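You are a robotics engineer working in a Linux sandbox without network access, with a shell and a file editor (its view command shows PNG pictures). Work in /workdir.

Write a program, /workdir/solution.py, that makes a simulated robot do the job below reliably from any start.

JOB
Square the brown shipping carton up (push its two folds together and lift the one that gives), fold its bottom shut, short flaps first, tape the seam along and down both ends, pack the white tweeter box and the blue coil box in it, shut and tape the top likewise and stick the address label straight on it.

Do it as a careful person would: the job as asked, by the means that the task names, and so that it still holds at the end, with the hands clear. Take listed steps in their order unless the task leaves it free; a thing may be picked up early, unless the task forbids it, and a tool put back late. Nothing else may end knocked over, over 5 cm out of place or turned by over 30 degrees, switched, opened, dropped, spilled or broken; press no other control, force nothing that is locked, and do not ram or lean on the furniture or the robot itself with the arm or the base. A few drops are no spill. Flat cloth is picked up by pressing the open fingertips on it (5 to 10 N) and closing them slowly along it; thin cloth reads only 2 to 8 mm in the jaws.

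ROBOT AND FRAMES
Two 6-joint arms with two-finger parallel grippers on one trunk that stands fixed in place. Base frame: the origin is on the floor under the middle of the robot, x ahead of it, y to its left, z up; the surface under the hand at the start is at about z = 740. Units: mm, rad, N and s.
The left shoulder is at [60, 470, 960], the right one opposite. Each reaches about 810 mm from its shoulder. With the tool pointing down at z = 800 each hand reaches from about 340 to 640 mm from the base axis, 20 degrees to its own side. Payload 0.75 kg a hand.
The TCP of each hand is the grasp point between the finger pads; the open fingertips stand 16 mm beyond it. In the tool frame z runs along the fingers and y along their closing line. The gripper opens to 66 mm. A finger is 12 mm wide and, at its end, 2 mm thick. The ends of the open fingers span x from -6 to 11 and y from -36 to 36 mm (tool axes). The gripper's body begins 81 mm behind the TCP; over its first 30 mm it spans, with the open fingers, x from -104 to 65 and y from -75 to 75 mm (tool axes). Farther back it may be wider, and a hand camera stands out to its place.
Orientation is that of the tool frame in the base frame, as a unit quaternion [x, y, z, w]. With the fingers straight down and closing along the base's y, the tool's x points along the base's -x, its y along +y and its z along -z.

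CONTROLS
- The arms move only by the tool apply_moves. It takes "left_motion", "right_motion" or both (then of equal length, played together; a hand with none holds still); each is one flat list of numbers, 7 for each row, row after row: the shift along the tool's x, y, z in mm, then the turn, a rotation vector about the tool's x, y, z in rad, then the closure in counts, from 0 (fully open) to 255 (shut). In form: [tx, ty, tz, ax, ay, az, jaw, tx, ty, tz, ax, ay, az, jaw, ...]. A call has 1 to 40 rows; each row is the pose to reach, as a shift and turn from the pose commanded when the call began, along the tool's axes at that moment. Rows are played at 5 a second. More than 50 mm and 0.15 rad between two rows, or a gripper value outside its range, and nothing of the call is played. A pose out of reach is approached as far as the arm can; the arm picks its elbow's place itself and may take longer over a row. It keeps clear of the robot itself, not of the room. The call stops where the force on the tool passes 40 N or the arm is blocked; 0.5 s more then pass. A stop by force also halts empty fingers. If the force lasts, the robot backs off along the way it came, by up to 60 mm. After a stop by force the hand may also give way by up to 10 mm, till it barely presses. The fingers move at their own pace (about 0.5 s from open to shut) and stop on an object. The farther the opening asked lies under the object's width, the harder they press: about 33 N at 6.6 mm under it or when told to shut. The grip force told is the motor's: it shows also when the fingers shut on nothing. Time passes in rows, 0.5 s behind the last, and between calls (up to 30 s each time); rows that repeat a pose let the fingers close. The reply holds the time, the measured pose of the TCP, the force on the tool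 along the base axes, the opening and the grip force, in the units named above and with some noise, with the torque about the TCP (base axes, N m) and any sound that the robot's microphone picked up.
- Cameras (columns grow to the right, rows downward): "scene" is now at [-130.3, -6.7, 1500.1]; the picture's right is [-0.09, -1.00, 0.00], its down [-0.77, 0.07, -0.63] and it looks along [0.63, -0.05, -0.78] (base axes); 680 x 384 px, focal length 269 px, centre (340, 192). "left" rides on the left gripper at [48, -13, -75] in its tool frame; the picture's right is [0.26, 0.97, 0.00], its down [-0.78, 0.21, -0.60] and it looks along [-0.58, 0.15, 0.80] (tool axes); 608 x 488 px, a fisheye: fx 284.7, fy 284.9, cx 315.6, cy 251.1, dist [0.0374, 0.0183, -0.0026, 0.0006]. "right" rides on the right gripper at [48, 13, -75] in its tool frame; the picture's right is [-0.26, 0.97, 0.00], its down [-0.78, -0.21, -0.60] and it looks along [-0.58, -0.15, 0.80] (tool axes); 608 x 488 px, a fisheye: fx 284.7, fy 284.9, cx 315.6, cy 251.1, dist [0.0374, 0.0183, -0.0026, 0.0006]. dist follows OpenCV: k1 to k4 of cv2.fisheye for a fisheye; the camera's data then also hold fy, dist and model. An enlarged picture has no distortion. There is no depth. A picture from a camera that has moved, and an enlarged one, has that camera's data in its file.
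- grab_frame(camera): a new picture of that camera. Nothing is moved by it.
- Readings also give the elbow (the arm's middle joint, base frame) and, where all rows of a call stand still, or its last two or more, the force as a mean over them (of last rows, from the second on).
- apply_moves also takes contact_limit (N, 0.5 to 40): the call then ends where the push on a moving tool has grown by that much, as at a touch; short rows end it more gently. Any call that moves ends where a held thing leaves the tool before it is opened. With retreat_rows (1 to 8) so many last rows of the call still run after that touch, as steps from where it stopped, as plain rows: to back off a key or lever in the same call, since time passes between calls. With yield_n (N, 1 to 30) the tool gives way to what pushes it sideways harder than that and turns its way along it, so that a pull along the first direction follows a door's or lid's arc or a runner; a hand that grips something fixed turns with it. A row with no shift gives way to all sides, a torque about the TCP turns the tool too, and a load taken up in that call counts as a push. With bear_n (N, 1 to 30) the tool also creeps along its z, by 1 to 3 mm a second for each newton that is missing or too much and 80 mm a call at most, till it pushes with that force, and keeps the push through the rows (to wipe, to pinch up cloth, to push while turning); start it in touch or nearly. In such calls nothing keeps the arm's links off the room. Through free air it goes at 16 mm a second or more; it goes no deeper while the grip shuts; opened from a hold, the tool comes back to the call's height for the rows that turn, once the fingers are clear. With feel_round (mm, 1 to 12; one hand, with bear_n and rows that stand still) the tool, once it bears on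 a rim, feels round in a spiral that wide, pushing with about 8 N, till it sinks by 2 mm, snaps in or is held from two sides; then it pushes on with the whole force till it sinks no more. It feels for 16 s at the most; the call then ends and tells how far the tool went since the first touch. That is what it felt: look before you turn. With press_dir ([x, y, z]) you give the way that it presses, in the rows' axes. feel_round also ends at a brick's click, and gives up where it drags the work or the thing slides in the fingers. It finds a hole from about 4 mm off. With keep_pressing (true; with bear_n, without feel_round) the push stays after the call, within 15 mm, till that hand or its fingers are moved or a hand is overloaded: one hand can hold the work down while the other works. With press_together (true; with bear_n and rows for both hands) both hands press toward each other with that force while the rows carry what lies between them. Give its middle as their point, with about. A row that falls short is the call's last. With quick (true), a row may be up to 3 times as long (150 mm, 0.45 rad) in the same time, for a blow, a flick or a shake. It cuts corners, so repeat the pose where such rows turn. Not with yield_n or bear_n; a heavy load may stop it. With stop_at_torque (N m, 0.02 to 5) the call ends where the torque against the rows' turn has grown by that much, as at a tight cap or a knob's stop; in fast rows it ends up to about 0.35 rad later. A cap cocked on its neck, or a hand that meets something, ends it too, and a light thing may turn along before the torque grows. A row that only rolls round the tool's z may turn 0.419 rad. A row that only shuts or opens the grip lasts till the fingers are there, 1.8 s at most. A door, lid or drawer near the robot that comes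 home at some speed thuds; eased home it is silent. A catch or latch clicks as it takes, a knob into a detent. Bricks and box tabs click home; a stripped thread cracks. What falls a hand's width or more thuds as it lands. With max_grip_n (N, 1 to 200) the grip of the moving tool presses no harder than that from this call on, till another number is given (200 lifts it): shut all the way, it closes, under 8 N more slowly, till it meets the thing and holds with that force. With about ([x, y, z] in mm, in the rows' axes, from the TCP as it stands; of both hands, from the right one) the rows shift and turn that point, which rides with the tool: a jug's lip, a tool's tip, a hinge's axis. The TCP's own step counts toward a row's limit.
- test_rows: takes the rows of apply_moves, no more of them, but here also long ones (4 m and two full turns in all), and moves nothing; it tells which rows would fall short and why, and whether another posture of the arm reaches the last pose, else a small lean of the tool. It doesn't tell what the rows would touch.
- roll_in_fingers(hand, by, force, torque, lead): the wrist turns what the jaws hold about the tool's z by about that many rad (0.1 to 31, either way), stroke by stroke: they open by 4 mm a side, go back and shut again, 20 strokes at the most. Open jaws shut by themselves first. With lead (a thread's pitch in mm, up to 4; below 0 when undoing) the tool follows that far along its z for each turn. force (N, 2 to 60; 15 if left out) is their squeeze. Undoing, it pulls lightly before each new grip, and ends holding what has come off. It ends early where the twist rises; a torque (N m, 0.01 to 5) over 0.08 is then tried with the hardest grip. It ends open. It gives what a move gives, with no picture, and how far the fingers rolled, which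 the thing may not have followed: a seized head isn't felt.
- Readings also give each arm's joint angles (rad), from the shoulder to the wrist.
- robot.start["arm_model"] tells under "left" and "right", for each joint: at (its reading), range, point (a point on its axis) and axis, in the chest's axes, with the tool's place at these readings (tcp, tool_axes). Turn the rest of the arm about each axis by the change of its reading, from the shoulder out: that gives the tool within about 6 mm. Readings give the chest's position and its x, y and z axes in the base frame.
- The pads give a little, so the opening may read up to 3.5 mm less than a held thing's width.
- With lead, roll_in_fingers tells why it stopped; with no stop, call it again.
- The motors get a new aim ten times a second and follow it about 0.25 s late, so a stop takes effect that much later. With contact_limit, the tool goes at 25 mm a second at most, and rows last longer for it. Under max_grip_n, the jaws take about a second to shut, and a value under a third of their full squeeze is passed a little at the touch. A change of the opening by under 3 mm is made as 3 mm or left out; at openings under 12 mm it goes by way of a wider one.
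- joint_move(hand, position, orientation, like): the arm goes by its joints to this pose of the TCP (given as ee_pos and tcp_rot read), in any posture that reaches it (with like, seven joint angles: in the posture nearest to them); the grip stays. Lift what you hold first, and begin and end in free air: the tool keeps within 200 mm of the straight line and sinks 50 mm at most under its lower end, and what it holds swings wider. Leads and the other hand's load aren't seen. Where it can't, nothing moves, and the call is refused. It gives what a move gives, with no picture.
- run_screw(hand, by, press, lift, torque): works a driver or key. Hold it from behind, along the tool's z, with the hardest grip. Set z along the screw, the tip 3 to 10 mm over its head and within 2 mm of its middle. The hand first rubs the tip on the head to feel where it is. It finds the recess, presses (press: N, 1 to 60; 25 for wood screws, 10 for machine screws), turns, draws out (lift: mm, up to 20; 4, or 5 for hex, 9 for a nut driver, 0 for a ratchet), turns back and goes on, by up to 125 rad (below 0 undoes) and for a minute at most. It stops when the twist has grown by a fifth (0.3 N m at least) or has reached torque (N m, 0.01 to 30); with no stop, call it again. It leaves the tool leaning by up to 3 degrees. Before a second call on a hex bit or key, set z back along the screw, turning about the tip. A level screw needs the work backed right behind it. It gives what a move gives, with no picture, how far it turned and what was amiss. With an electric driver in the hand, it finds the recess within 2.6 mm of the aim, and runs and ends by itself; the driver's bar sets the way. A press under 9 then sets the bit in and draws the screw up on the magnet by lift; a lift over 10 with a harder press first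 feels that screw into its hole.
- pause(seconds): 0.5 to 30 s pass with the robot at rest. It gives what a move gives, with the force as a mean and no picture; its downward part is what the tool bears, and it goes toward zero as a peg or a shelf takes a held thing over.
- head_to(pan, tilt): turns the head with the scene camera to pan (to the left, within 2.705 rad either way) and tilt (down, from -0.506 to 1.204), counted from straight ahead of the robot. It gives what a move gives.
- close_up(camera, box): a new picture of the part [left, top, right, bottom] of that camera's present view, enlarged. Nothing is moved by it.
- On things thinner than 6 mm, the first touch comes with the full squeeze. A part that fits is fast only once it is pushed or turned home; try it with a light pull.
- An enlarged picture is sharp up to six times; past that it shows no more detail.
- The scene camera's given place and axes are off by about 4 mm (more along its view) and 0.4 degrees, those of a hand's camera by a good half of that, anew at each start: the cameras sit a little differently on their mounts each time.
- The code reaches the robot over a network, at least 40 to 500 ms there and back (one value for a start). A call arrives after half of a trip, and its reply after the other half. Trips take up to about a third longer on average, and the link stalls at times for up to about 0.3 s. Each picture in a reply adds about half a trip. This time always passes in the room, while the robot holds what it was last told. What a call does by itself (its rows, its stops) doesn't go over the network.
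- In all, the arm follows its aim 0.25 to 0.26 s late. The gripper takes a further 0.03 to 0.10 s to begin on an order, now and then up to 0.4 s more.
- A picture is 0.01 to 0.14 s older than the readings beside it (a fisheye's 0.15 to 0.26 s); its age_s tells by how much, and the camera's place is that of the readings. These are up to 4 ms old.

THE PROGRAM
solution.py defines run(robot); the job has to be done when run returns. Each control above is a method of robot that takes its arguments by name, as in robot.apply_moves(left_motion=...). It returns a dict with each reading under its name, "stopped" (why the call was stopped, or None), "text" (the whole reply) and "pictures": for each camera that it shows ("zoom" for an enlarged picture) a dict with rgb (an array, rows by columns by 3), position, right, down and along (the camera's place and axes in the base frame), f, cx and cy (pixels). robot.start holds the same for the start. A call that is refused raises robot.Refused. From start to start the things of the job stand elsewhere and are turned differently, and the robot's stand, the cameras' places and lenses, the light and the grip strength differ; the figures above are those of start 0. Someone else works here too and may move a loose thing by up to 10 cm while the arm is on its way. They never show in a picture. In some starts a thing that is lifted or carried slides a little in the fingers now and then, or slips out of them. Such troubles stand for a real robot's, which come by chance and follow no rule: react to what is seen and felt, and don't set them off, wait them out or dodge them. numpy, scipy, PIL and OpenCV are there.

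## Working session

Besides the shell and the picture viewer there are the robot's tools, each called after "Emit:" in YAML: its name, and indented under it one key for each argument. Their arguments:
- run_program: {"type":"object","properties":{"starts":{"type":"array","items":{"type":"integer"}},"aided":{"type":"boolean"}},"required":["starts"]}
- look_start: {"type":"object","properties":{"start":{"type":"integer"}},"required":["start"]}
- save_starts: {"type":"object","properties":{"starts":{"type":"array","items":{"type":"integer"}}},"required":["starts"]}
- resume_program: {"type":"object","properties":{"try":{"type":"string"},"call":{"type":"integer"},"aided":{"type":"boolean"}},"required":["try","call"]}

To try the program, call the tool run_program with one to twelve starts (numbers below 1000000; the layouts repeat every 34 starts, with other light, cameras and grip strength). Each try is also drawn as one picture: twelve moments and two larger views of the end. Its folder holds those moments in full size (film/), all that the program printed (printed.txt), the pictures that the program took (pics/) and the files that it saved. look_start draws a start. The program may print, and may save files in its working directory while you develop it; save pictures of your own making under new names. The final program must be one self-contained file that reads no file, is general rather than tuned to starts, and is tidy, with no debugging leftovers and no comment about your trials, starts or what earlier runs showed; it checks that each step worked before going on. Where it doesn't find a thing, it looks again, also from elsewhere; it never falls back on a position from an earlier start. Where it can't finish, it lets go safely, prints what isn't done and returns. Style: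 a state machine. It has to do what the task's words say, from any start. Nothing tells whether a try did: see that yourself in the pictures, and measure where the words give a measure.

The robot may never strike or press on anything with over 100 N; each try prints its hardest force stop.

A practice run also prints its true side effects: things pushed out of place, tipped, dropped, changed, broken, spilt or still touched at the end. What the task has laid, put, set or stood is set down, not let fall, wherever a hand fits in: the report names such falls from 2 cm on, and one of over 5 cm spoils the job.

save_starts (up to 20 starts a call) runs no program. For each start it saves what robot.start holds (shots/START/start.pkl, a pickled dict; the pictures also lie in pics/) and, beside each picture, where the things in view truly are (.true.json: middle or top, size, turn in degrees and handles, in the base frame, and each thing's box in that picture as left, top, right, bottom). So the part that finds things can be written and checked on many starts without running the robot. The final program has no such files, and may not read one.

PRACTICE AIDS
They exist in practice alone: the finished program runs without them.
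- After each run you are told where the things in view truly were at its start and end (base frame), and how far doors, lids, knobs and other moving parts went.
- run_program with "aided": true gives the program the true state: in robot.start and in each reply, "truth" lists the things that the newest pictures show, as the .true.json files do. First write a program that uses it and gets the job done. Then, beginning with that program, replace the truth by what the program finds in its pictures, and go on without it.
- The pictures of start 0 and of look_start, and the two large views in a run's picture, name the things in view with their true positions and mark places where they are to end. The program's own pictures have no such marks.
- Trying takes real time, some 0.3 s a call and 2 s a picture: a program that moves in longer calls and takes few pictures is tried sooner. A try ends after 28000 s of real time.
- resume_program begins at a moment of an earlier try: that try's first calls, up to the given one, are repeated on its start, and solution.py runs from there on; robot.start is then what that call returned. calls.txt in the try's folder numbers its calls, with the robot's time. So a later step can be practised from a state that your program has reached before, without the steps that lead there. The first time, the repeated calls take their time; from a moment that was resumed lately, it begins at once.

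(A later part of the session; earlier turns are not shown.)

```bash
cd /workdir; cat src/b_vision.py src/d_rig.py
```

```text
# ---------------------------------------------------------------- pictures

def project(picture, points):
    d = np.atleast_2d(points) - picture['position']
    x, y, z = d @ picture['right'], d @ picture['down'], d @ picture['along']
    if picture.get('model') == 'fisheye':
        r = np.hypot(x, y) + 1e-9
        t = np.arctan2(r, z)
        z = r / (t * np.polyval([*picture['dist'][::-1], 1], t * t))
    return np.stack([picture['cx'] + picture['f'] * x / z, picture['cy'] + picture.get('fy', picture['f']) * y / z], -1)


def rays(picture, pixels):
    x = (pixels[:, 0] - picture['cx']) / picture['f']
    y = (pixels[:, 1] - picture['cy']) / picture.get('fy', picture['f'])
    z = np.ones(len(x))
    if picture.get('model') == 'fisheye':
        t = r = np.hypot(x, y) + 1e-9
        for _ in range(10):
            t = r / np.polyval([*picture['dist'][::-1], 1], t * t)
        z = r / np.tan(t)
    d = np.outer(x, picture['right']) + np.outer(y, picture['down']) + np.outer(z, picture['along'])
    return d / np.linalg.norm(d, axis=1, keepdims=True)


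def colours(picture):
    """For each colour of the job, how surely each pixel has it; the grey table is the reference."""
    maps = picture['maps']
    if not maps:
        image = cv2.GaussianBlur(picture['rgb'].astype(np.float32), (0, 0), 0.8)
        r, g, b = np.moveaxis(np.log(image + 4), 2, 0)
        warm, green, light = r - b, g - (r + b) / 2, image.max(2)
        grey = (np.abs(warm) < 0.22) & (np.abs(green) < 0.1) & (light > 90)
        plain = [np.median(m[grey]) for m in (warm, green, light)] if grey.mean() > 0.02 else (0.03, 0.02, 170)
        warm, green, light = warm - plain[0], green - plain[1], light / plain[2]
        lit, red = ramp(light, 0.16, 0.26), ramp(-green, 0.13, 0.23)
        neutral = 1 - ramp(np.abs(warm - 0.08), 0.2, 0.4)
        maps.update(card=ramp(warm, 0.17, 0.33) * lit * (1 - red), orange=ramp(warm, 0.62, 0.85) * lit * (1 - red),
                    red=red * ramp(warm, 0.2, 0.4) * lit, blue=ramp(-warm, 0.3, 0.55) * lit,
                    white=neutral * ramp(light, 0.45, 0.65), bright=neutral * ramp(light, 1.05, 1.2),
                    dark=(1 - ramp(light, 0.35, 0.55)) * (1 - ramp(np.abs(warm), 0.25, 0.45)),
                    warm=warm, light=np.log(light + 0.05))
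        for name in maps:
            maps[name] = maps[name].astype(np.float16)
    return maps


def sample(picture, colour, pixels):
    """A colour map's values at these pixels."""
    values = colours(picture)[colour].astype(np.float32)
    return map_coordinates(values, [pixels[..., 1] - 0.5, pixels[..., 0] - 0.5], order=1, mode='nearest')


def inside(picture, pixels, rim=0):
    height, width = picture['rgb'].shape[:2]
    return ((pixels > rim) & (pixels < vec(width, height) - rim)).all(-1)


# ---------------------------------------------------------------- solid models

Shape = namedtuple('Shape', 'corners normals depths edges faces')
Solid = namedtuple('Solid', 'place axes shape colour')


@functools.lru_cache(None)
def prism(outline, height):
    """A convex outline (anticlockwise) in the xy plane, given a height about that plane."""
    flat, n = np.array(outline, float), len(outline)
    corners = np.vstack([np.c_[flat, np.full(n, z)] for z in (-height / 2, height / 2)])
    normals = np.array([unit(np.cross(corners[(i + 1) % n] - corners[i], Z)) for i in range(n)] + [-Z, Z])
    edges, faces = [], []
    for i in range(n):
        j = (i + 1) % n
        edges += [(i, j), (n + i, n + j), (j, n + j)]
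        faces += [(i, n), (i, n + 1), (i, j)]
    return Shape(corners, normals, (corners @ normals.T).max(0), np.array(edges), np.array(faces))


def block(length, width, height):
    x, y = length / 2, width / 2
    return prism(((-x, -y), (x, -y), (x, y), (-x, y)), height)


def drum(radius, height):
    return prism(tuple((radius * cos(a), radius * sin(a)) for a in range(0, 360, 15)), height)


def corners(solid):
    return solid.place + solid.shape.corners @ solid.axes.T


def first_hit(solids, eye, directions):
    """For each ray, the number of the nearest solid on it (-1 for none) and its distance."""
    nearest, distance = np.full(len(directions), -1), np.full(len(directions), np.inf)
    for i, solid in enumerate(solids):
        normals = solid.shape.normals @ solid.axes.T
        slope = directions @ normals.T + 1e-12
        t = (solid.shape.depths - normals @ (eye - solid.place)) / slope
        enter, leave = np.where(slope < 0, t, -np.inf).max(1), np.where(slope > 0, t, np.inf).min(1)
        hit = (0 < enter) & (enter < leave) & (enter < distance)
        nearest[hit], distance[hit] = i, enter[hit]
    return nearest, distance


def clearance(points, solids):
    """How far the points keep off the solids, at least."""
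    return min([(((points - s.place) @ s.axes) @ s.shape.normals.T - s.shape.depths).max(1).min() for s in solids], default=np.inf)


def skeleton(solids):
    """Points along the solids' edges."""
    ends = np.vstack([corners(solid)[solid.shape.edges] for solid in solids])
    return np.vstack([ends[:, 0] + (ends[:, 1] - ends[:, 0]) * share for share in np.arange(0, 1, 0.125)])


def carried(solids, owners, points):
    """Points given in their owners' axes, in the base frame."""
    places, axes = np.array([s.place for s in solids]), np.array([s.axes for s in solids])
    return places[owners] + np.einsum('nij,nj->ni', axes[owners], points)


Outline = namedtuple('Outline', 'owners points pixels normals colours behind')
ALIKE = {'card': ('card', 'orange'), 'orange': ('card', 'orange'), 'white': ('white', 'bright')}


def outline(picture, solids, others=(), spacing=8.0):
    """Points on the solids' visible contours where the colour should change, with outward normals."""
    eye, owners, points, tangents = picture['position'], [], [], []
    for i, solid in enumerate(solids):
        shape = solid.shape
        facing = shape.normals @ ((eye - solid.place) @ solid.axes) > shape.depths
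        contour = facing[shape.faces[:, 0]] != facing[shape.faces[:, 1]]
        for a, b in shape.corners[shape.edges[contour & (solid.colour not in (None, 'dark'))]]:
            n = int(norm(b - a) / spacing)
            owners += [i] * n
            points += [a + (b - a) * (k + 1) / (n + 1) for k in range(n)]
            tangents += [solid.axes @ unit(b - a)] * n
    owners, points = np.array(owners), np.array(points)
    places = carried(solids, owners, points)
    pixels = project(picture, places)
    along = project(picture, places + np.array(tangents)) - pixels
    normals = along[:, ::-1] * vec(1, -1) / (np.linalg.norm(along, axis=1, keepdims=True) + 1e-9)
    middles = np.array([corners(s).mean(0) for s in solids])[owners]
    normals *= -np.sign(((project(picture, places + (middles - places) * 0.01) - pixels) * normals).sum(1))[:, None]
    solids = [*solids, *others]
    names = np.array([str(s.colour) for s in solids] + ['table'])
    distance = np.linalg.norm(places - eye, axis=1)
    keep = inside(picture, pixels, 6) & ((places - eye) @ picture['along'] > 0.45 * distance)
    owners, points, pixels, normals, distance = (a[keep] for a in (owners, points, pixels, normals, distance))
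    hit, depth = first_hit(solids, eye, rays(picture, pixels - normals * 0.3))
    keep = (names[hit] == names[owners]) & (depth > distance - 15)
    for out in (1.5, 4):
        hit, depth = first_hit(solids, eye, rays(picture, pixels + normals * out))
        alike = [other in ALIKE.get(own, (own,)) for own, other in zip(names[owners], names[hit])]
        keep &= ~np.array(alike, bool) & (depth > distance - 4)
    return Outline(owners[keep], points[keep], pixels[keep], normals[keep], names[owners][keep], names[hit][keep])


def edges_near(picture, line, reach, width=4):
    """How far out from each contour point its colour ends, whether it does, and whether an arm hides it."""
    offsets = np.arange(-reach - width, reach + width + 1)
    pixels = line.pixels[:, None] + line.normals[:, None] * offsets[:, None]
    profile = np.zeros(pixels.shape[:2])
    for colour in set(line.colours):
        profile[line.colours == colour] = sample(picture, colour, pixels[line.colours == colour])
    side = np.linspace(0.5, 1, width)
    windows = functools.partial(np.lib.stride_tricks.sliding_window_view, window_shape=2 * width + 1, axis=1)
    drop = windows(profile) @ np.r_[side, 0, -side[::-1]] / side.sum()
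    hidden = windows(sample(picture, 'dark', pixels))[:, :, width + 2:].mean(2) > 0.5
    hidden &= (line.behind != 'dark')[:, None]
    best = np.argmax(drop * ~hidden - 0.25 * np.abs(offsets[width:-width]) / reach, 1)
    rows = np.arange(len(best))
    near = pixels[rows[:, None], best[:, None] + width + np.arange(-3, 4)] - 0.5
    rgb = np.stack([map_coordinates(picture['rgb'][..., k], [near[..., 1], near[..., 0]], float, 1, 'nearest')
                    for k in range(3)], -1)
    rgb -= rgb[:, -1:]
    covered = np.clip((rgb * rgb[:, :1]).sum(2) / ((rgb[:, :1] ** 2).sum(2) + 1e-6), 0, 1).sum(1)
    good = (drop[rows, best] > 0.45) & ~hidden[rows, best] & (0 < best) & (best < 2 * reach)
    return best - reach + np.clip(covered - 3.5, -1.5, 1.5), good, hidden[:, reach]


Fit = namedtuple('Fit', 'values share count')


def fit(model, guess, spread, others=(), reaches=(14, 8, 5, 4)):
    """Adjusts values till the contours of model(values) = (solids, pictures) lie on the pictures' edges."""
    guess, spread = np.array(guess, float), np.array(spread, float)
    values = guess.copy()
    for reach in reaches:
        solids, pictures = model(values)
        found, visible = [], 0
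        for i, picture in enumerate(pictures):
            line = outline(picture, solids, others)
            if len(line.owners):
                offset, good, hidden = edges_near(picture, line, reach)
                visible += (good | ~hidden).sum()
                targets = line.pixels + line.normals * offset[:, None]
                found.append((i, line.owners[good], line.points[good], line.normals[good], targets[good]))

        def misses(trial):
            solids, pictures = model(trial)
            return np.concatenate([((project(pictures[i], carried(solids, owners, points)) - targets) * normals).sum(1)
                                   for i, owners, points, normals, targets in found] + [[]])

        miss = misses(values)
        if len(miss) < 8:
            return Fit(values, 0.0, 0)
        slopes = np.stack([(misses(values + step * 0.01) - miss) / 0.01 for step in np.diag(spread)], 1)
        change = np.zeros(len(values))
        for scale in (reach / 2, reach / 3, max(1, reach / 5), max(0.8, reach / 8)):
            weight = 0.25 / (1 + ((miss + slopes @ change) / scale) ** 2) ** 2
            change = -np.linalg.solve(slopes.T @ (slopes * weight[:, None]) + np.eye(len(values)),
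                                      slopes.T @ (weight * miss) + (values - guess) / spread)
        values = values + change * spread
    count = int((np.abs(miss + slopes @ change) < 2).sum())
    return Fit(values, count / visible, count)


def from_above(picture, colour, middle, half, cell):
    """A colour map as seen on the level plane through `middle`; rows run along x, columns along y."""
    line = np.arange(-half, half + 1) * cell
    grid = middle + np.stack(np.meshgrid(line, line, [0.0], indexing='ij'), -1).reshape(-1, 3)
    pixels = project(picture, grid)
    return (sample(picture, colour, pixels) * inside(picture, pixels)).reshape(len(line), -1).astype(np.float32)


def search(picture, model, guess, reach, turns, others=()):
    """The values, but for x, y and yaw as guessed, at which the model best matches the picture's colours."""
    eye, points = picture['position'], np.vstack([corners(s) for s in model(guess) if s.colour])
    middle = at(guess, points[:, 2].mean())
    size = np.linalg.norm(points - middle, axis=1).max() * 1.3
    cell = np.clip(size / 40, 2.5, 6)
    half, extra = int(size / cell) + 6, int(reach / cell)
    names = sorted({s.colour for s in model(guess) if s.colour})

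    def drawing(solids, half):
        """The solids as seen on the plane: the number of each cell's colour, 255 for any other."""
        drawn = np.zeros((2 * half + 1,) * 2, np.uint8)
        for solid in sorted(solids, key=lambda s: -norm(s.place - eye)):
            d = corners(solid) - eye
            if d[:, 2].max() < -20:
                cells = ((eye + d * ((middle[2] - eye[2]) / d[:, 2:]) - middle)[:, 1::-1] / cell + half) * 16
                cv2.fillConvexPoly(drawn, cv2.convexHull(cells.astype(np.int32)),
                                   names.index(solid.colour) + 1 if solid.colour in names else 255, shift=4)
        return drawn

    covered = drawing(others, half + extra) > 0
    maps = [np.where(covered, np.float32(0.4), from_above(picture, name, middle, half + extra, cell)) for name in names]
    best = (-np.inf, None)
    for yaw in guess[2] + np.array(turns, float):
        drawn, score = drawing(model([*guess[:2], yaw, *guess[3:]]), half), 0
        for k, values in enumerate(maps):
            own = (drawn == k + 1).astype(np.float32)
            ring = cv2.dilate(own, np.ones((9, 9))) * (drawn != k + 1) * (drawn != 255)
            score = score + cv2.matchTemplate(values, own / max(own.sum(), 1) - ring / max(ring.sum(), 1), cv2.TM_CCORR)
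        i, j = np.unravel_index(np.argmax(score), score.shape)
        if score[i, j] > best[0]:
            best = score[i, j], vec(guess[0] + (i - extra) * cell, guess[1] + (j - extra) * cell, yaw, *guess[3:])
    return best[1]


# ---------------------------------------------------------------- the robot

SCENE = 'scene'
SHOULDER_LIFT = np.eye(6)[1]


class Stopped(Trouble):
    """The robot ended a move early."""


def corrected(picture, errors):
    """The picture with its camera's true place. Errors: six joint offsets, then the mount's shift and turn."""
    read = true = Pose(np.zeros(3), np.eye(3))
    if picture['camera'] in HANDS:
        read, true = (forward(picture['camera'], picture['joints'] + offsets) for offsets in (0, errors[:6]))
    place, axes = picture['given']
    right, down, along = (true.axes @ matrix(errors[9:]) @ read.axes.T @ axes).T
    return {**picture, 'position': true.place + true.axes @ (read.axes.T @ (place - read.place) + errors[6:9]),
            'right': right, 'down': down, 'along': along}


class Arm:
    """One arm: the pose wanted (aim), the pose sent for it, and where the hand has got to."""

    def __init__(self, hand, reply):
        self.hand, self.errors = hand, np.zeros(12)
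        self.play = vec((0.12, 1.1, 0.38, 0.1, 0.2, 0.18), (0, -0.5, -0.1, 0, -0.1, 0))     # friction and sag
        self.read(reply)
        self.restart(OPEN)

    def read(self, reply):
        self.joints = np.delete(reply[self.hand + '_joint angles'], 2)
        self.gap = reply[self.hand + '_finger_gap']
        self.reading = vec(*reply[self.hand + '_ee_pos']), vec(*reply[self.hand + '_tcp_rot'])

    def restart(self, gap):
        """After a stop the robot counts its rows from where the hand is."""
        self.aim, self.sent = self.pose._replace(gap=gap), forward(self.hand, self.joints)
        self.slack, self.trim = np.zeros(6), np.zeros((2, 6))

    def recalibrate(self, errors):
        self.aim = forward(self.hand, inverse(self.hand, self.aim) + (errors - self.errors)[:6])._replace(gap=self.aim.gap)
        self.errors = errors

    @property
    def pose(self):
        return forward(self.hand, self.joints + self.errors[:6])

    @property
    def lag(self):
        return self.pose.place - self.aim.place

    def command(self, pose):
        """Takes a new aim, and gives the pose to send for it: one that leads by the joints' friction and sag."""
        q = inverse(self.hand, pose)
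        travel = np.degrees(q - inverse(self.hand, self.aim))
        self.aim, self.slack = pose, np.clip(self.slack + np.clip(travel / 0.12, -1.2, 1.2), -1, 1)
        far = (norm(wrist(self.hand, pose)[:2]) - 450) / 100
        friction, sag = self.play + self.trim + np.outer((0.2, -0.3), SHOULDER_LIFT) * far
        lead = np.radians(self.slack * friction + sag)
        return forward(self.hand, q + lead - self.errors[:6])._replace(gap=pose.gap)

    def shortfall(self):
        """The friction and the sag that would explain what the hand, at rest in free air, misses its aim by."""
        miss = np.clip(np.degrees(inverse(self.hand, self.aim) - self.joints - self.errors[:6]), -1, 1)
        return vec(self.slack, np.ones(6)) * miss * (np.abs(self.slack) > 0.9), miss


class Rig:
    """The robot's controls, in the base frame and calibrated."""

    def __init__(self, robot):
        self.robot = robot
        self.arms = {hand: Arm(hand, robot.start) for hand in HANDS}
        self.head_errors, self.view = np.zeros(12), None

    def call(self, control, **arguments):
        try:
            reply = getattr(self.robot, control)(**arguments)
        except self.robot.Refused as refusal:
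            raise Trouble(f'{control} was refused: {refusal}') from None
        if 'left_joint angles' in reply:
            for arm in self.arms.values():
                arm.read(reply)
        return reply

    def take_over(self, hand):
        """A small move by the joints makes the robot count its rows from where the hand is."""
        place, rotation = self.arms[hand].reading
        self.call('joint_move', hand=hand, position=(place + Z * 30).tolist(), orientation=rotation.tolist())
        self.arms[hand].restart(self.arms[hand].aim.gap)

    def wait(self, seconds):
        for part in np.diff(np.linspace(0, seconds, int(np.ceil(seconds / 30)) + 1)):
            self.call('pause', seconds=float(part))

    def move(self, plan, step=12.0, angle=0.1, rest=2, **options):
        """Takes each hand of the plan through its poses, in time with the other, and rests there for some rows."""
        aims = {hand: [self.arms[hand].aim] for hand in plan}
        for goals in zip(*plan.values()):
            n = max(steps(aims[hand][-1], goal, step, angle) for hand, goal in zip(plan, goals))
            for path, goal in zip(aims.values(), goals):
                start = path[-1]
                goal = goal._replace(gap=start.gap) if goal.gap is None else goal
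                path += [between(start, goal, k / n) for k in range(1, n + 1)]
        for hand, path in aims.items():
            limit = min(room(hand, path[0]), 0) - 3
            check(all(room(hand, pose) > limit for pose in path[1:]), f'the {hand} hand cannot follow its path')
        rows = {hand: [self.arms[hand].sent] for hand in plan}
        for poses in list(zip(*aims.values()))[1:]:
            goals = [self.arms[hand].command(pose) for hand, pose in zip(plan, poses)]
            n = max(steps(path[-1], goal, 48, 0.145) for path, goal in zip(rows.values(), goals))
            for path, goal in zip(rows.values(), goals):
                path += [between(path[-1], goal, k / n) for k in range(1, n + 1)]
        rows = {hand: path[1:] + path[-1:] * rest for hand, path in rows.items()}
        for first in range(0, len(rows[hand]), 40):
            self.send({hand: path[first:first + 40] for hand, path in rows.items()}, options)

    def send(self, rows, options):
        motions = {}
        for hand, path in rows.items():
            place, axes, _ = self.arms[hand].sent
            motions[hand + '_motion'] = [float(x) for pose in path for x in (
                *(axes.T @ (pose.place - place)), *rotvec(axes.T @ pose.axes), round(255 * (1 - pose.gap / OPEN)))]
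        reply = self.call('apply_moves', **motions, **options)
        stop = reply['stopped'] or ('out of reach' in reply['text'] and 'a row was out of reach')
        for hand, path in rows.items():
            self.arms[hand].sent = path[-1]
        if stop:
            for hand, arm in self.arms.items():
                arm.restart(rows[hand][-1].gap if hand in rows else arm.aim.gap)
            raise Stopped(stop)

    def shift(self, hand, by, gap=None, **options):
        self.move({hand: [shifted(self.arms[hand].aim, by, gap)]}, **options)

    def grip(self, hand, gap, force=200):
        """Opens or shuts the fingers, and gives the opening that they have come to."""
        self.shift(hand, 0, gap, rest=7, max_grip_n=force)
        return self.arms[hand].gap

    def settle(self, *hands):
        for _ in range(3):
            off = [self.arms[hand] for hand in hands if norm(self.arms[hand].lag) > 1.5]
            if not off:
                break
            for arm in off:
                change, miss = arm.shortfall()
                arm.trim += 0.4 * change
                arm.slack = np.where(np.abs(miss) > 0.12, np.sign(miss), arm.slack)
            self.move({arm.hand: [arm.aim] for arm in off})

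    def advance(self, ways, distance, lag=4.0, step=3.0, stall=0.6):
        """Moves hands along their ways till they stall and fall behind by `lag`; gives how far, or None. A hand
        stalls when it misses that share of a step."""
        def behind():
            return -sum(self.arms[hand].lag @ way for hand, way in ways.items())

        free = behind() + 3
        for gone in np.arange(step, distance + step, step):
            before = behind()
            self.move({hand: [shifted(self.arms[hand].aim, way * step)] for hand, way in ways.items()}, rest=1)
            if behind() - before < stall * step * len(ways):
                free = behind()
            if behind() - free > lag:
                return gone
        return None

    def turn_head(self, pan, tilt):
        self.call('head_to', pan=pan, tilt=tilt)
        self.view = self.look(SCENE)

    def look(self, camera, points=None):
        """A calibrated picture; the scene camera zooms in on the points."""
        if points is None or camera != SCENE:
            picture = self.call('grab_frame', camera=camera)['pictures'][camera]
        else:
            pixels, size = project(self.view, points), vec(*self.view['rgb'].shape[1::-1])
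            half = size / 2 * np.clip((np.ptp(pixels, axis=0) + 24) / size, 1 / 5, 1).max()
            middle = np.clip((pixels.min(0) + pixels.max(0)) / 2, half, size - half)
            box = [int(round(x)) for x in (*(middle - half), *(middle + half))]
            picture = self.call('close_up', camera=camera, box=box)['pictures']['zoom']
        axes = np.stack([picture['right'], picture['down'], picture['along']], 1)
        picture = {**picture, 'camera': camera, 'given': (vec(*picture['position']), axes), 'maps': {}}
        if camera == SCENE:
            return corrected(picture, self.head_errors)
        return corrected({**picture, 'joints': self.arms[camera].joints}, self.arms[camera].errors)
```

```bash
cd /workdir; cat src/e_scene.py src/z_dev.py
```

```text
# ---------------------------------------------------------------- the scene

CARTON, PARTS_TRAY, TAPE_GUN, FEEDER = 'carton', 'tray', 'tape gun', 'label'
WORKPLACE = vec(440, -280, TABLE)
TABLE_TOP = Solid(WORKPLACE - Z * 50, np.eye(3), block(1000, 1400, 100), None)
ROBOT_BODY = Solid(PLATFORM - vec(300, 0, 30), np.eye(3), block(600, 1200, 60), None)
PARK = {LEFT: Pose(vec(240, 230, 1040), tool(-50), OPEN), RIGHT: Pose(vec(300, -740, 1060), tool(0), OPEN)}
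# Place, azimuth, tilt and roll of varied postures in which the hand cameras see the table.
POSTURES = {LEFT: [(250, 70, 940, -80, 40, 0), (360, 40, 950, -120, 40, 0), (290, 60, 920, -40, 40, 180),
                   (340, -30, 920, 10, 20, 180), (310, -30, 920, 0, 40, 0), (270, -120, 930, -90, 50, 180),
                   (420, -140, 920, -80, 50, 180)],
            RIGHT: [(270, -600, 920, 120, 30, 0), (270, -590, 900, 40, 50, 0), (350, -580, 930, 40, 40, 180),
                    (400, -180, 950, 70, 50, 180), (340, -20, 950, -10, 0, 0), (370, -70, 920, -10, 50, 180),
                    (290, -180, 920, -20, 50, 180)]}


class Thing:
    """A model, its values as last seen or expected, and how far those beyond x, y and yaw may be off."""

    def __init__(self, model, values, spread=()):
        self.model, self.values, self.spread = model, vec(*values), vec(12, 12, 6, *spread)

    @property
    def solids(self):
        return self.model(self.values)

    @property
    def corners(self):
        return np.vstack([corners(solid) for solid in self.solids])

    @property
    def place(self):
        return at(self.values, TABLE)

    @property
    def yaw(self):
        return self.values[2]


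def gripper(pose):
    """The gripper as solids."""
    parts = [((-6, 0, -130), block(68, 152, 116)), ((-78, 0, -112), block(76, 44, 46)), ((0, 0, -56), block(56, 110, 32))]
    parts += [((0, side * ((pose.gap or 0) / 2 + 8), -14), block(24, 16, 56)) for side in (-1, 1)]
    return [Solid(pose.place + pose.axes @ vec(*offset), pose.axes, shape, None) for offset, shape in parts]


def raised(hand, pose, z):
    """The pose lifted till its lowest point is at z, and drawn in as far as the arm's reach asks."""
    lift = z - hull(pose)[:, 2].min()
    if lift <= 0:
        return pose
    w = wrist(hand, pose) + Z * lift
    return shifted(pose, Z * lift - at(w, 0) * max(0, 1 - np.sqrt(582 ** 2 - w[2] ** 2) / norm(w[:2])))


def route(hand, start, goal, obstacles):
    """Poses from start to goal: up as far as needed, across by the joints, and down."""
    best = (-np.inf, None)
    ends = [(pose.place, clearance(hull(pose), obstacles)) for pose in (start, goal)]
    for z in (0, 830, 870, 910, 950, 990, 1030, 1070):
        a, b = raised(hand, start, z), raised(hand, goal._replace(gap=start.gap), z)
        qa, qb = inverse(hand, a), inverse(hand, b)
        n = int(np.abs((qb - qa) * vec(2.5, 2.5, 2, 1, 1, 1)).max() / 0.11) + 1
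        path = [between(start, a, k / 4) for k in range(1, 4) if a is not start]
        path += [forward(hand, qa + (qb - qa) * k / n)._replace(gap=start.gap) for k in range(n + 1)]
        path += [between(b, goal, k / 4) for k in range(1, 5)]
        spare = min(min(clearance(hull(pose), obstacles) - min(28, *(c + 0.2 * norm(pose.place - p) for p, c in ends)),
                        room(hand, pose) * 5) for pose in path)
        best = max(best, (spare, path), key=lambda rated: rated[0])
        if spare > -3:
            break
    check(best[0] > -14, f'there is no free way for the {hand} hand')
    return best[1]


class Scene:
    """The things on the table, the looks that find them, and the hands' ways between them."""

    def __init__(self, rig):
        self.rig, self.things = rig, {}
        self.front, self.left, self.back = 220.0, 180.0, 590.0
        self.free_hands = HANDS

    def solids(self, *but):
        return [solid for name, thing in self.things.items() if name not in but for solid in thing.solids]

    def obstacles(self, *but):
        """The things, and what stands behind the work."""
        return self.solids(*but) + [Solid(vec(self.back + 100, -340, 880), np.eye(3), block(200, 460, 280), None)]

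    def travel(self, hand, goal, **options):
        """Takes a hand through free air to the goal; after a stop it goes on slowly."""
        arm, other = self.rig.arms[hand], self.rig.arms[HANDS[hand == LEFT]]
        for step in (40, 15, 15):
            arm.trim[:] = 0
            path = route(hand, arm.aim, goal, [TABLE_TOP, *self.obstacles(), *gripper(other.aim)])
            with contextlib.suppress(Stopped):
                self.rig.move({hand: path}, step, 0.13, **options)
                if norm(arm.lag) < 15:
                    arm.play += arm.shortfall()[0] * [[0.08], [0.2]]
                    return
                self.rig.take_over(hand)
        raise Trouble(f'the {hand} hand is held up on its way')

    def park(self, *hands):
        for hand in hands:
            arm = self.rig.arms[hand]
            if norm(arm.aim.place - PARK[hand].place) > 1:
                self.travel(hand, PARK[hand]._replace(gap=arm.aim.gap))

    def in_front(self, thing):
        """What may hide the thing."""
        return ([ROBOT_BODY] + [solid for other in self.things.values() if other is not thing for solid in other.solids]
                + [solid for arm in self.rig.arms.values() for solid in gripper(arm.pose._replace(gap=arm.gap))])

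    def match(self, thing, pictures, reach, turns):
        """The thing's best fit: at its last place, or where its colours show near there."""
        others, guesses = self.in_front(thing), [thing.values]
        if reach:
            guesses.append(search(pictures[0], thing.model, thing.values, reach, turns, others))
        fits = [fit(lambda values: (thing.model(values), pictures), guess, thing.spread, others) for guess in guesses]
        return max(fits, key=lambda found: found.count * found.share)

    def glance(self, name, *cameras, reach=110):
        """Looks at a thing with the hands where they are; tells whether it was seen."""
        thing = self.things[name]
        found = self.match(thing, [self.rig.look(camera, thing.corners) for camera in cameras], reach, range(-30, 31, 6))
        seen = found.share > 0.6 and found.count >= 20
        if seen:
            thing.values = found.values
        return seen

    def locate(self, name):
        """Finds a thing with empty hands: where it was, else with the hands out of the way, else anywhere."""
        if not self.glance(name, SCENE):
            self.park(*self.free_hands)
            self.seek(name, self.things[name], 88)
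        return self.things[name]

    def reach_for(self, name, planner):
        """Takes the hands to the start of the plan for a thing, and follows the thing if it is moved meanwhile."""
        thing = self.locate(name)
        for _ in range(4):
            plan, before = planner(thing.values), thing.values
            for hand, poses in plan.items():
                self.travel(hand, poses[0], rest=4)
            if not self.glance(name, SCENE, *plan):
                self.park(*self.free_hands)
                self.locate(name)
            elif apart(thing.values, before) < 12:
                return offset(plan, dict.fromkeys(plan, at(thing.values - before, 0)))
        raise Trouble(f'the {name} does not stay in its place')

    def seek(self, name, thing, turns=180):
        """Looks for a thing all over the table: with the scene camera, then from above with the hand cameras."""
        self.things[name], last = thing, thing.values
        for camera in (SCENE, *self.free_hands):
            if camera != SCENE:
                self.travel(camera, Pose(vec(330, -100 * MIRROR[camera] - 130, 1060), tool(-10 * MIRROR[camera], 10), OPEN))
            picture = self.rig.look(camera)
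            if camera != SCENE:
                self.park(camera)
            for middle, reach in ((last, 160), (WORKPLACE, 480)):
                thing.values = search(picture, thing.model, [*middle[:2], *last[2:]], reach, range(-turns, turns, 8),
                                      self.in_front(thing))
                if self.glance(name, SCENE, reach=25):
                    return
        thing.values = last
        raise Trouble(f'the {name} cannot be found')

    def survey(self):
        """Finds the job's things and the table's edges."""
        self.seek('blue', Thing(functools.partial(box, 'blue'), (WORKPLACE[0] - 80, 0, 0)))
        self.seek('white', Thing(functools.partial(box, 'white'), self.things['blue'].values))
        self.seek(PARTS_TRAY, Thing(tray, (self.things['blue'].values + self.things['white'].values) / 2))
        self.seek(CARTON, Thing(flat_carton, (*WORKPLACE[:2], 0)))
        self.face_carton()
        self.seek(TAPE_GUN, Thing(lying_gun, self.things[CARTON].place * vec(1, 1, 0) - Y * 320))
        self.seek(FEEDER, Thing(feeder, self.things[PARTS_TRAY].place * vec(1, 1, 0) + X * 150), 80)
        self.find_edges()

    def face_carton(self):
        """The flat carton's outline is the same either way round; the slots between its flaps tell the way."""
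        carton = self.things[CARTON]
        picture = self.rig.look(SCENE, carton.corners)
        grid = np.stack(np.meshgrid(np.arange(-60.0, 61), np.r_[-115:-65:4, 65:115:4], [12.0], indexing='ij'), -1)
        pixels = project(picture, carton.place + grid.reshape(-1, 3) @ turn(Z, carton.yaw).T)
        light = sample(picture, 'light', pixels).reshape(grid.shape[:2]).mean(1)
        if light[85:106].min() - light[70:].mean() < light[15:36].min() - light[:51].mean():
            carton.values[2] += 180
        carton.values[2] = wrap(carton.yaw + 90) - 90

    def find_edges(self):
        """How far the table's top shows toward the robot and to the left, and how far the things reach back."""
        half, cell = 130, 5
        plain = from_above(self.rig.look(SCENE), 'white', WORKPLACE, half, cell) > 0.5
        x, y = (WORKPLACE[:2] + np.arange(-half, half + 1)[:, None] * cell).T
        self.front = x[(x < 400) & (plain[:, (-760 < y) & (y < 60)].mean(1) < 0.15)].max(initial=200) + cell
        self.left = y[(y > 40) & (plain[(self.front < x) & (x < 620)].mean(0) < 0.15)].min(initial=200) - cell
        self.back = max(self.back, self.things[CARTON].corners[:, 0].max())

    def calibrate(self):
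        """Fits the things' places, the joints' offsets and the cameras' mounts to pictures from many postures."""
        things, pictures = list(self.things.values()), []
        for hand in HANDS:
            for posture in POSTURES[hand]:
                self.travel(hand, Pose(vec(*posture[:3]), tool(*posture[3:]), OPEN), rest=6)
                pictures.append(self.rig.look(hand))
            self.park(hand)
        pictures += [self.rig.look(SCENE, self.things[name].corners) for name in (CARTON, PARTS_TRAY, TAPE_GUN, FEEDER)]

        postures = sum(picture['camera'] in HANDS for picture in pictures)
        parts = np.cumsum([36, 3 * len(things)])

        def model(values):
            errors, places, play = np.split(values, parts)
            errors = dict(zip((*HANDS, SCENE), errors.reshape(3, 12)))
            play = np.pad(play.reshape(-1, 5), ((0, len(pictures) - postures), (0, 7)))
            return ([solid for thing, own in zip(things, places.reshape(-1, 3)) for solid in thing.model(own)],
                    [corrected(picture, errors[picture['camera']] + own) for picture, own in zip(pictures, play)])

        arm = np.r_[np.radians([0.7, 0.7, 0.7, 2, 1.5, 2.5]), [2.5] * 3, [0.0045] * 3]
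        head = np.r_[[1e-6] * 6, [4] * 3, [0.005] * 3]
        found = fit(model, np.r_[np.zeros(36), np.ravel([thing.values for thing in things]), np.zeros(5 * postures)],
                    np.r_[arm, arm, head, [12, 12, 3] * len(things), [0.002] * 5 * postures], (), (30, 20, 12, 8, 5, 4))
        check(found.share > 0.6, 'the pictures do not agree')
        for hand, errors in zip(HANDS, found.values[:24].reshape(2, 12)):
            self.rig.arms[hand].recalibrate(errors)
        self.rig.head_errors = found.values[24:36]
        for thing, values in zip(things, found.values[36:parts[1]].reshape(-1, 3)):
            thing.values = values


# ---------------------------------------------------------------- development layer
import pickle, time, io, types, os
np.set_printoptions(precision=0, suppress=True, linewidth=200)
TRUTH = {}
DEV = dict(resume=None, stop=None, verbose=(), tries=1, state=None, patch=None)
G = globals()
def slim(p): return {**p, 'maps': {}}
def F(v): return ','.join('%.0f' % x for x in np.ravel(v))
LOG = []
def log(*a):
    line = ' '.join(str(x) for x in a); LOG.append(line)
    open('log.txt', 'a').write(line + '\n')
_call = Rig.call
def _counted(self, control, **kw):
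    r = _call(self, control, **kw)
    self.calls = getattr(self, 'calls', 0) + 1
    self.last = {k: v for k, v in r.items() if k.endswith('force') or k == 'clock'}
    if r.get('truth'):
        for t in r['truth']: TRUTH[t['name'].replace('brown shipping carton', 'C').strip()] = t
    return r
Rig.call = _counted
class _P(pickle.Pickler):
    def persistent_id(s, o):
        if o is s.robot: return 'ROBOT'
        if isinstance(o, (type, types.FunctionType)) and G.get(getattr(o, '__name__', '')) is o: return o.__name__
class _U(pickle.Unpickler):
    def persistent_load(s, k): return s.robot if k == 'ROBOT' else G[k]
def save(job, name):
    if job.rig.view: job.rig.view = slim(job.rig.view)
    with open(name, 'wb') as f: p = _P(f); p.robot = job.rig.robot; p.dump(job)
def load(robot, name):
    with open(name, 'rb') as f: u = _U(f); u.robot = robot; return u.load()
def truth_line():
    T = TRUTH; s = ' '.join('%s%s=%.0f' % (k.split()[1][0], k.split()[2][0], t['now']) for k, t in sorted(T.items()) if 'now' in t and k[0] == 'C' and abs(t['now']) > 1.5)
    if 'C' in T: s += ' C %s y%.0f t%.0f' % (F(T['C']['centre']), T['C']['yaw'], T['C']['tilt'])
    if 'C inside' in T: s += ' I %s' % F(T['C inside']['top'])
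    return s
_move = Rig.move
def peek(rig):
    TRUTH.clear(); c = JOB[0].things[CARTON]; rig.look(SCENE, c.corners + Z * 20); log('     T', rig.calls, truth_line())
JOB = []
def _logged_move(self, plan, *a, **k):
    n = len(next(iter(plan.values())))
    if JOB[0].entering in DEV.get('trace', ()) and n > 1 and not a and type(self.robot).__name__ != 'Mock':
        for i in range(n): _logged_move(self, part(plan, i, i + 1), **k); peek(self)
        return
    try: _move(self, plan, *a, **k)
    except Trouble as e: log('  !', self.calls, str(e)[:110]); raise
    finally:
        if not getattr(self, 'quiet', 0):
            log('  m', self.calls, *['%s %s lag %s g%.0f F%s' % (h[0], F(self.arms[h].pose.place + self.arms[h].pose.axes @ TIP), F(self.arms[h].lag), self.arms[h].gap, F(self.last.get(h + '_ft_force', 0))) for h in plan])
Rig.move = _logged_move
_advance = Rig.advance
def _logged_advance(self, ways, *a, **k):
    self.quiet = 1
    try: r = _advance(self, ways, *a, **k)
    finally: self.quiet = 0
    log('  adv', self.calls, r, *['%s %s lag %s' % (h[0], F(self.arms[h].pose.place + self.arms[h].pose.axes @ TIP), F(self.arms[h].lag)) for h in ways])
    return r
Rig.advance = _logged_advance
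_match = Scene.match
def _logged_match(self, thing, pictures, *a):
    f = _match(self, thing, pictures, *a); name = [k for k, t in self.things.items() if t is thing]
    log('  see', self.rig.calls, name[0][:6] if name else '', F(f.values), '%.2f/%d' % (f.share, f.count), truth_line() if name == [CARTON] else ''); TRUTH.clear()
    save_fit(self, thing, pictures, f)
    return f
def save_fit(self, thing, pictures, f):
    with open('fit%d.pkl' % self.rig.calls, 'wb') as o:
        p = _P(o); p.robot = self.rig.robot; p.dump((thing, [{**slim(q), 'rgb': cv2.imencode('.png', q['rgb'])[1]} for q in pictures], self.in_front(thing), f))
Scene.match = _logged_match
_weigh = Job.weigh_gun
def _logged_weigh(self):
    G['fit'], keep = (lambda *a, **k: FITS.append(_fit(*a, **k)) or FITS[-1]), []
    try: _weigh(self)
    finally:
        G['fit'] = _fit; aim, h = self.arms[RIGHT].aim, self.held_gun; A = aim.axes @ h.axes; r = aim.place + aim.axes @ h.place
        s = '  gun %d %.2f/%d in %s roller %s lean %.0f side %.0f' % (self.rig.calls, FITS[-1].share, FITS[-1].count, F(h.place), F(r), np.degrees(np.arccos(-A[2, 0])), np.degrees(np.arcsin(A[2, 2])))
        g = TRUTH.get('red tape gun')
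        if g: s += ' centre err %s handle err %s' % (F(r + A @ vec(-141.5, 50.5, 0) - g['centre']), F(r + A @ HANDLE - g['handles'][0]))
        log(s)
_fit, FITS = fit, []
Job.weigh_gun = _logged_weigh
class Halt(BaseException): pass
def _wrap(name):
    f = getattr(Job, name)
    @functools.wraps(f)
    def state(self):
        self.entered = getattr(self, 'entered', 0) + 1
        key = '%s%s' % (name, '' if self.on_flaps else '2'); n = self.rig.calls = getattr(self.rig, 'calls', 0)
        self.entering = name; save(self, 'm%d.pkl' % n)
        log('STATE', key, n, 't=%.0f' % getattr(self.rig, 'last', {}).get('clock', 0)); print(key, n, end=' | ')
        if DEV['stop'] and key in DEV['stop'] and self.entered > self.first: raise Halt
        return f(self)
    setattr(Job, name, state)
def states():
    import re
    return [k for k in 'survey make_room lay_out push_open overbend stand_up fold_short fold_long hold_flaps take_gun tape check_tape lay_over pack stick_label tidy_up'.split() + DEV.get('more', []) if hasattr(Job, k)]
def mock_up(robot):
    V, edges = pickle.load(open('/workdir/scratch/layouts.pkl', 'rb'))[robot.number]
    M = {CARTON: flat_carton, PARTS_TRAY: tray, 'white': functools.partial(box, 'white'), 'blue': functools.partial(box, 'blue'), TAPE_GUN: lying_gun, FEEDER: feeder}
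    def survey(self): self.things.update({k: Thing(m, V[k]) for k, m in M.items()}); self.front, self.left, self.back = edges
    def soft(ok, what):
        if not ok and any(w in what for w in ('no room', 'reach', 'cannot follow', 'free way', 'come to its')): raise Trouble(what)
    Scene.survey = survey; Scene.calibrate = lambda s: None; Scene.glance = lambda s, *a, **k: True; G['check'] = soft
    def adv(self, ways, distance, *a, **k):
        d = min(14, distance) if distance < 60 else 40
        self.move({h: [shifted(self.arms[h].aim, w * d)] for h, w in ways.items()}); return d
    Rig.advance = adv; Job.weigh_gun = lambda s: None; G['save'] = lambda *a: None
    for k, v in DEV.get('mock', {}).items(): setattr(Job, k, v)
_wrapped = []
def run(robot):
    G['TRIES'] = DEV['tries']
    if os.path.exists('log.txt'): os.remove('log.txt')
    if not _wrapped: _wrapped.extend(_wrap(k) for k in states())
    if (type(robot).__name__ == 'Mock'): mock_up(robot)
    if DEV['resume'] and not (type(robot).__name__ == 'Mock'):
        job = load(robot, '/workdir/runs/' + DEV['resume'] + '.pkl'); job.entered -= 1
        for arm in job.arms.values():
            arm.read(robot.start)
            if not hasattr(arm, 'play'): arm.play, arm.trim = vec((0.12, 1.1, 0.38, 0.1, 0.2, 0.18), (0, -0.5, -0.1, 0, -0.1, 0)), np.zeros((2, 6))
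        if not hasattr(job.scene, 'free_hands'): job.scene.free_hands = HANDS
        state = getattr(job, DEV['state'] or job.entering)
    else: job = Job(robot); state = job.survey
    JOB[:] = [job]
    job.first = getattr(job, 'entered', 0) + 1
    if DEV['patch']: DEV['patch'](job)
    try: job.run(state)
    except Halt: pass
    print('calls', job.rig.calls)
```

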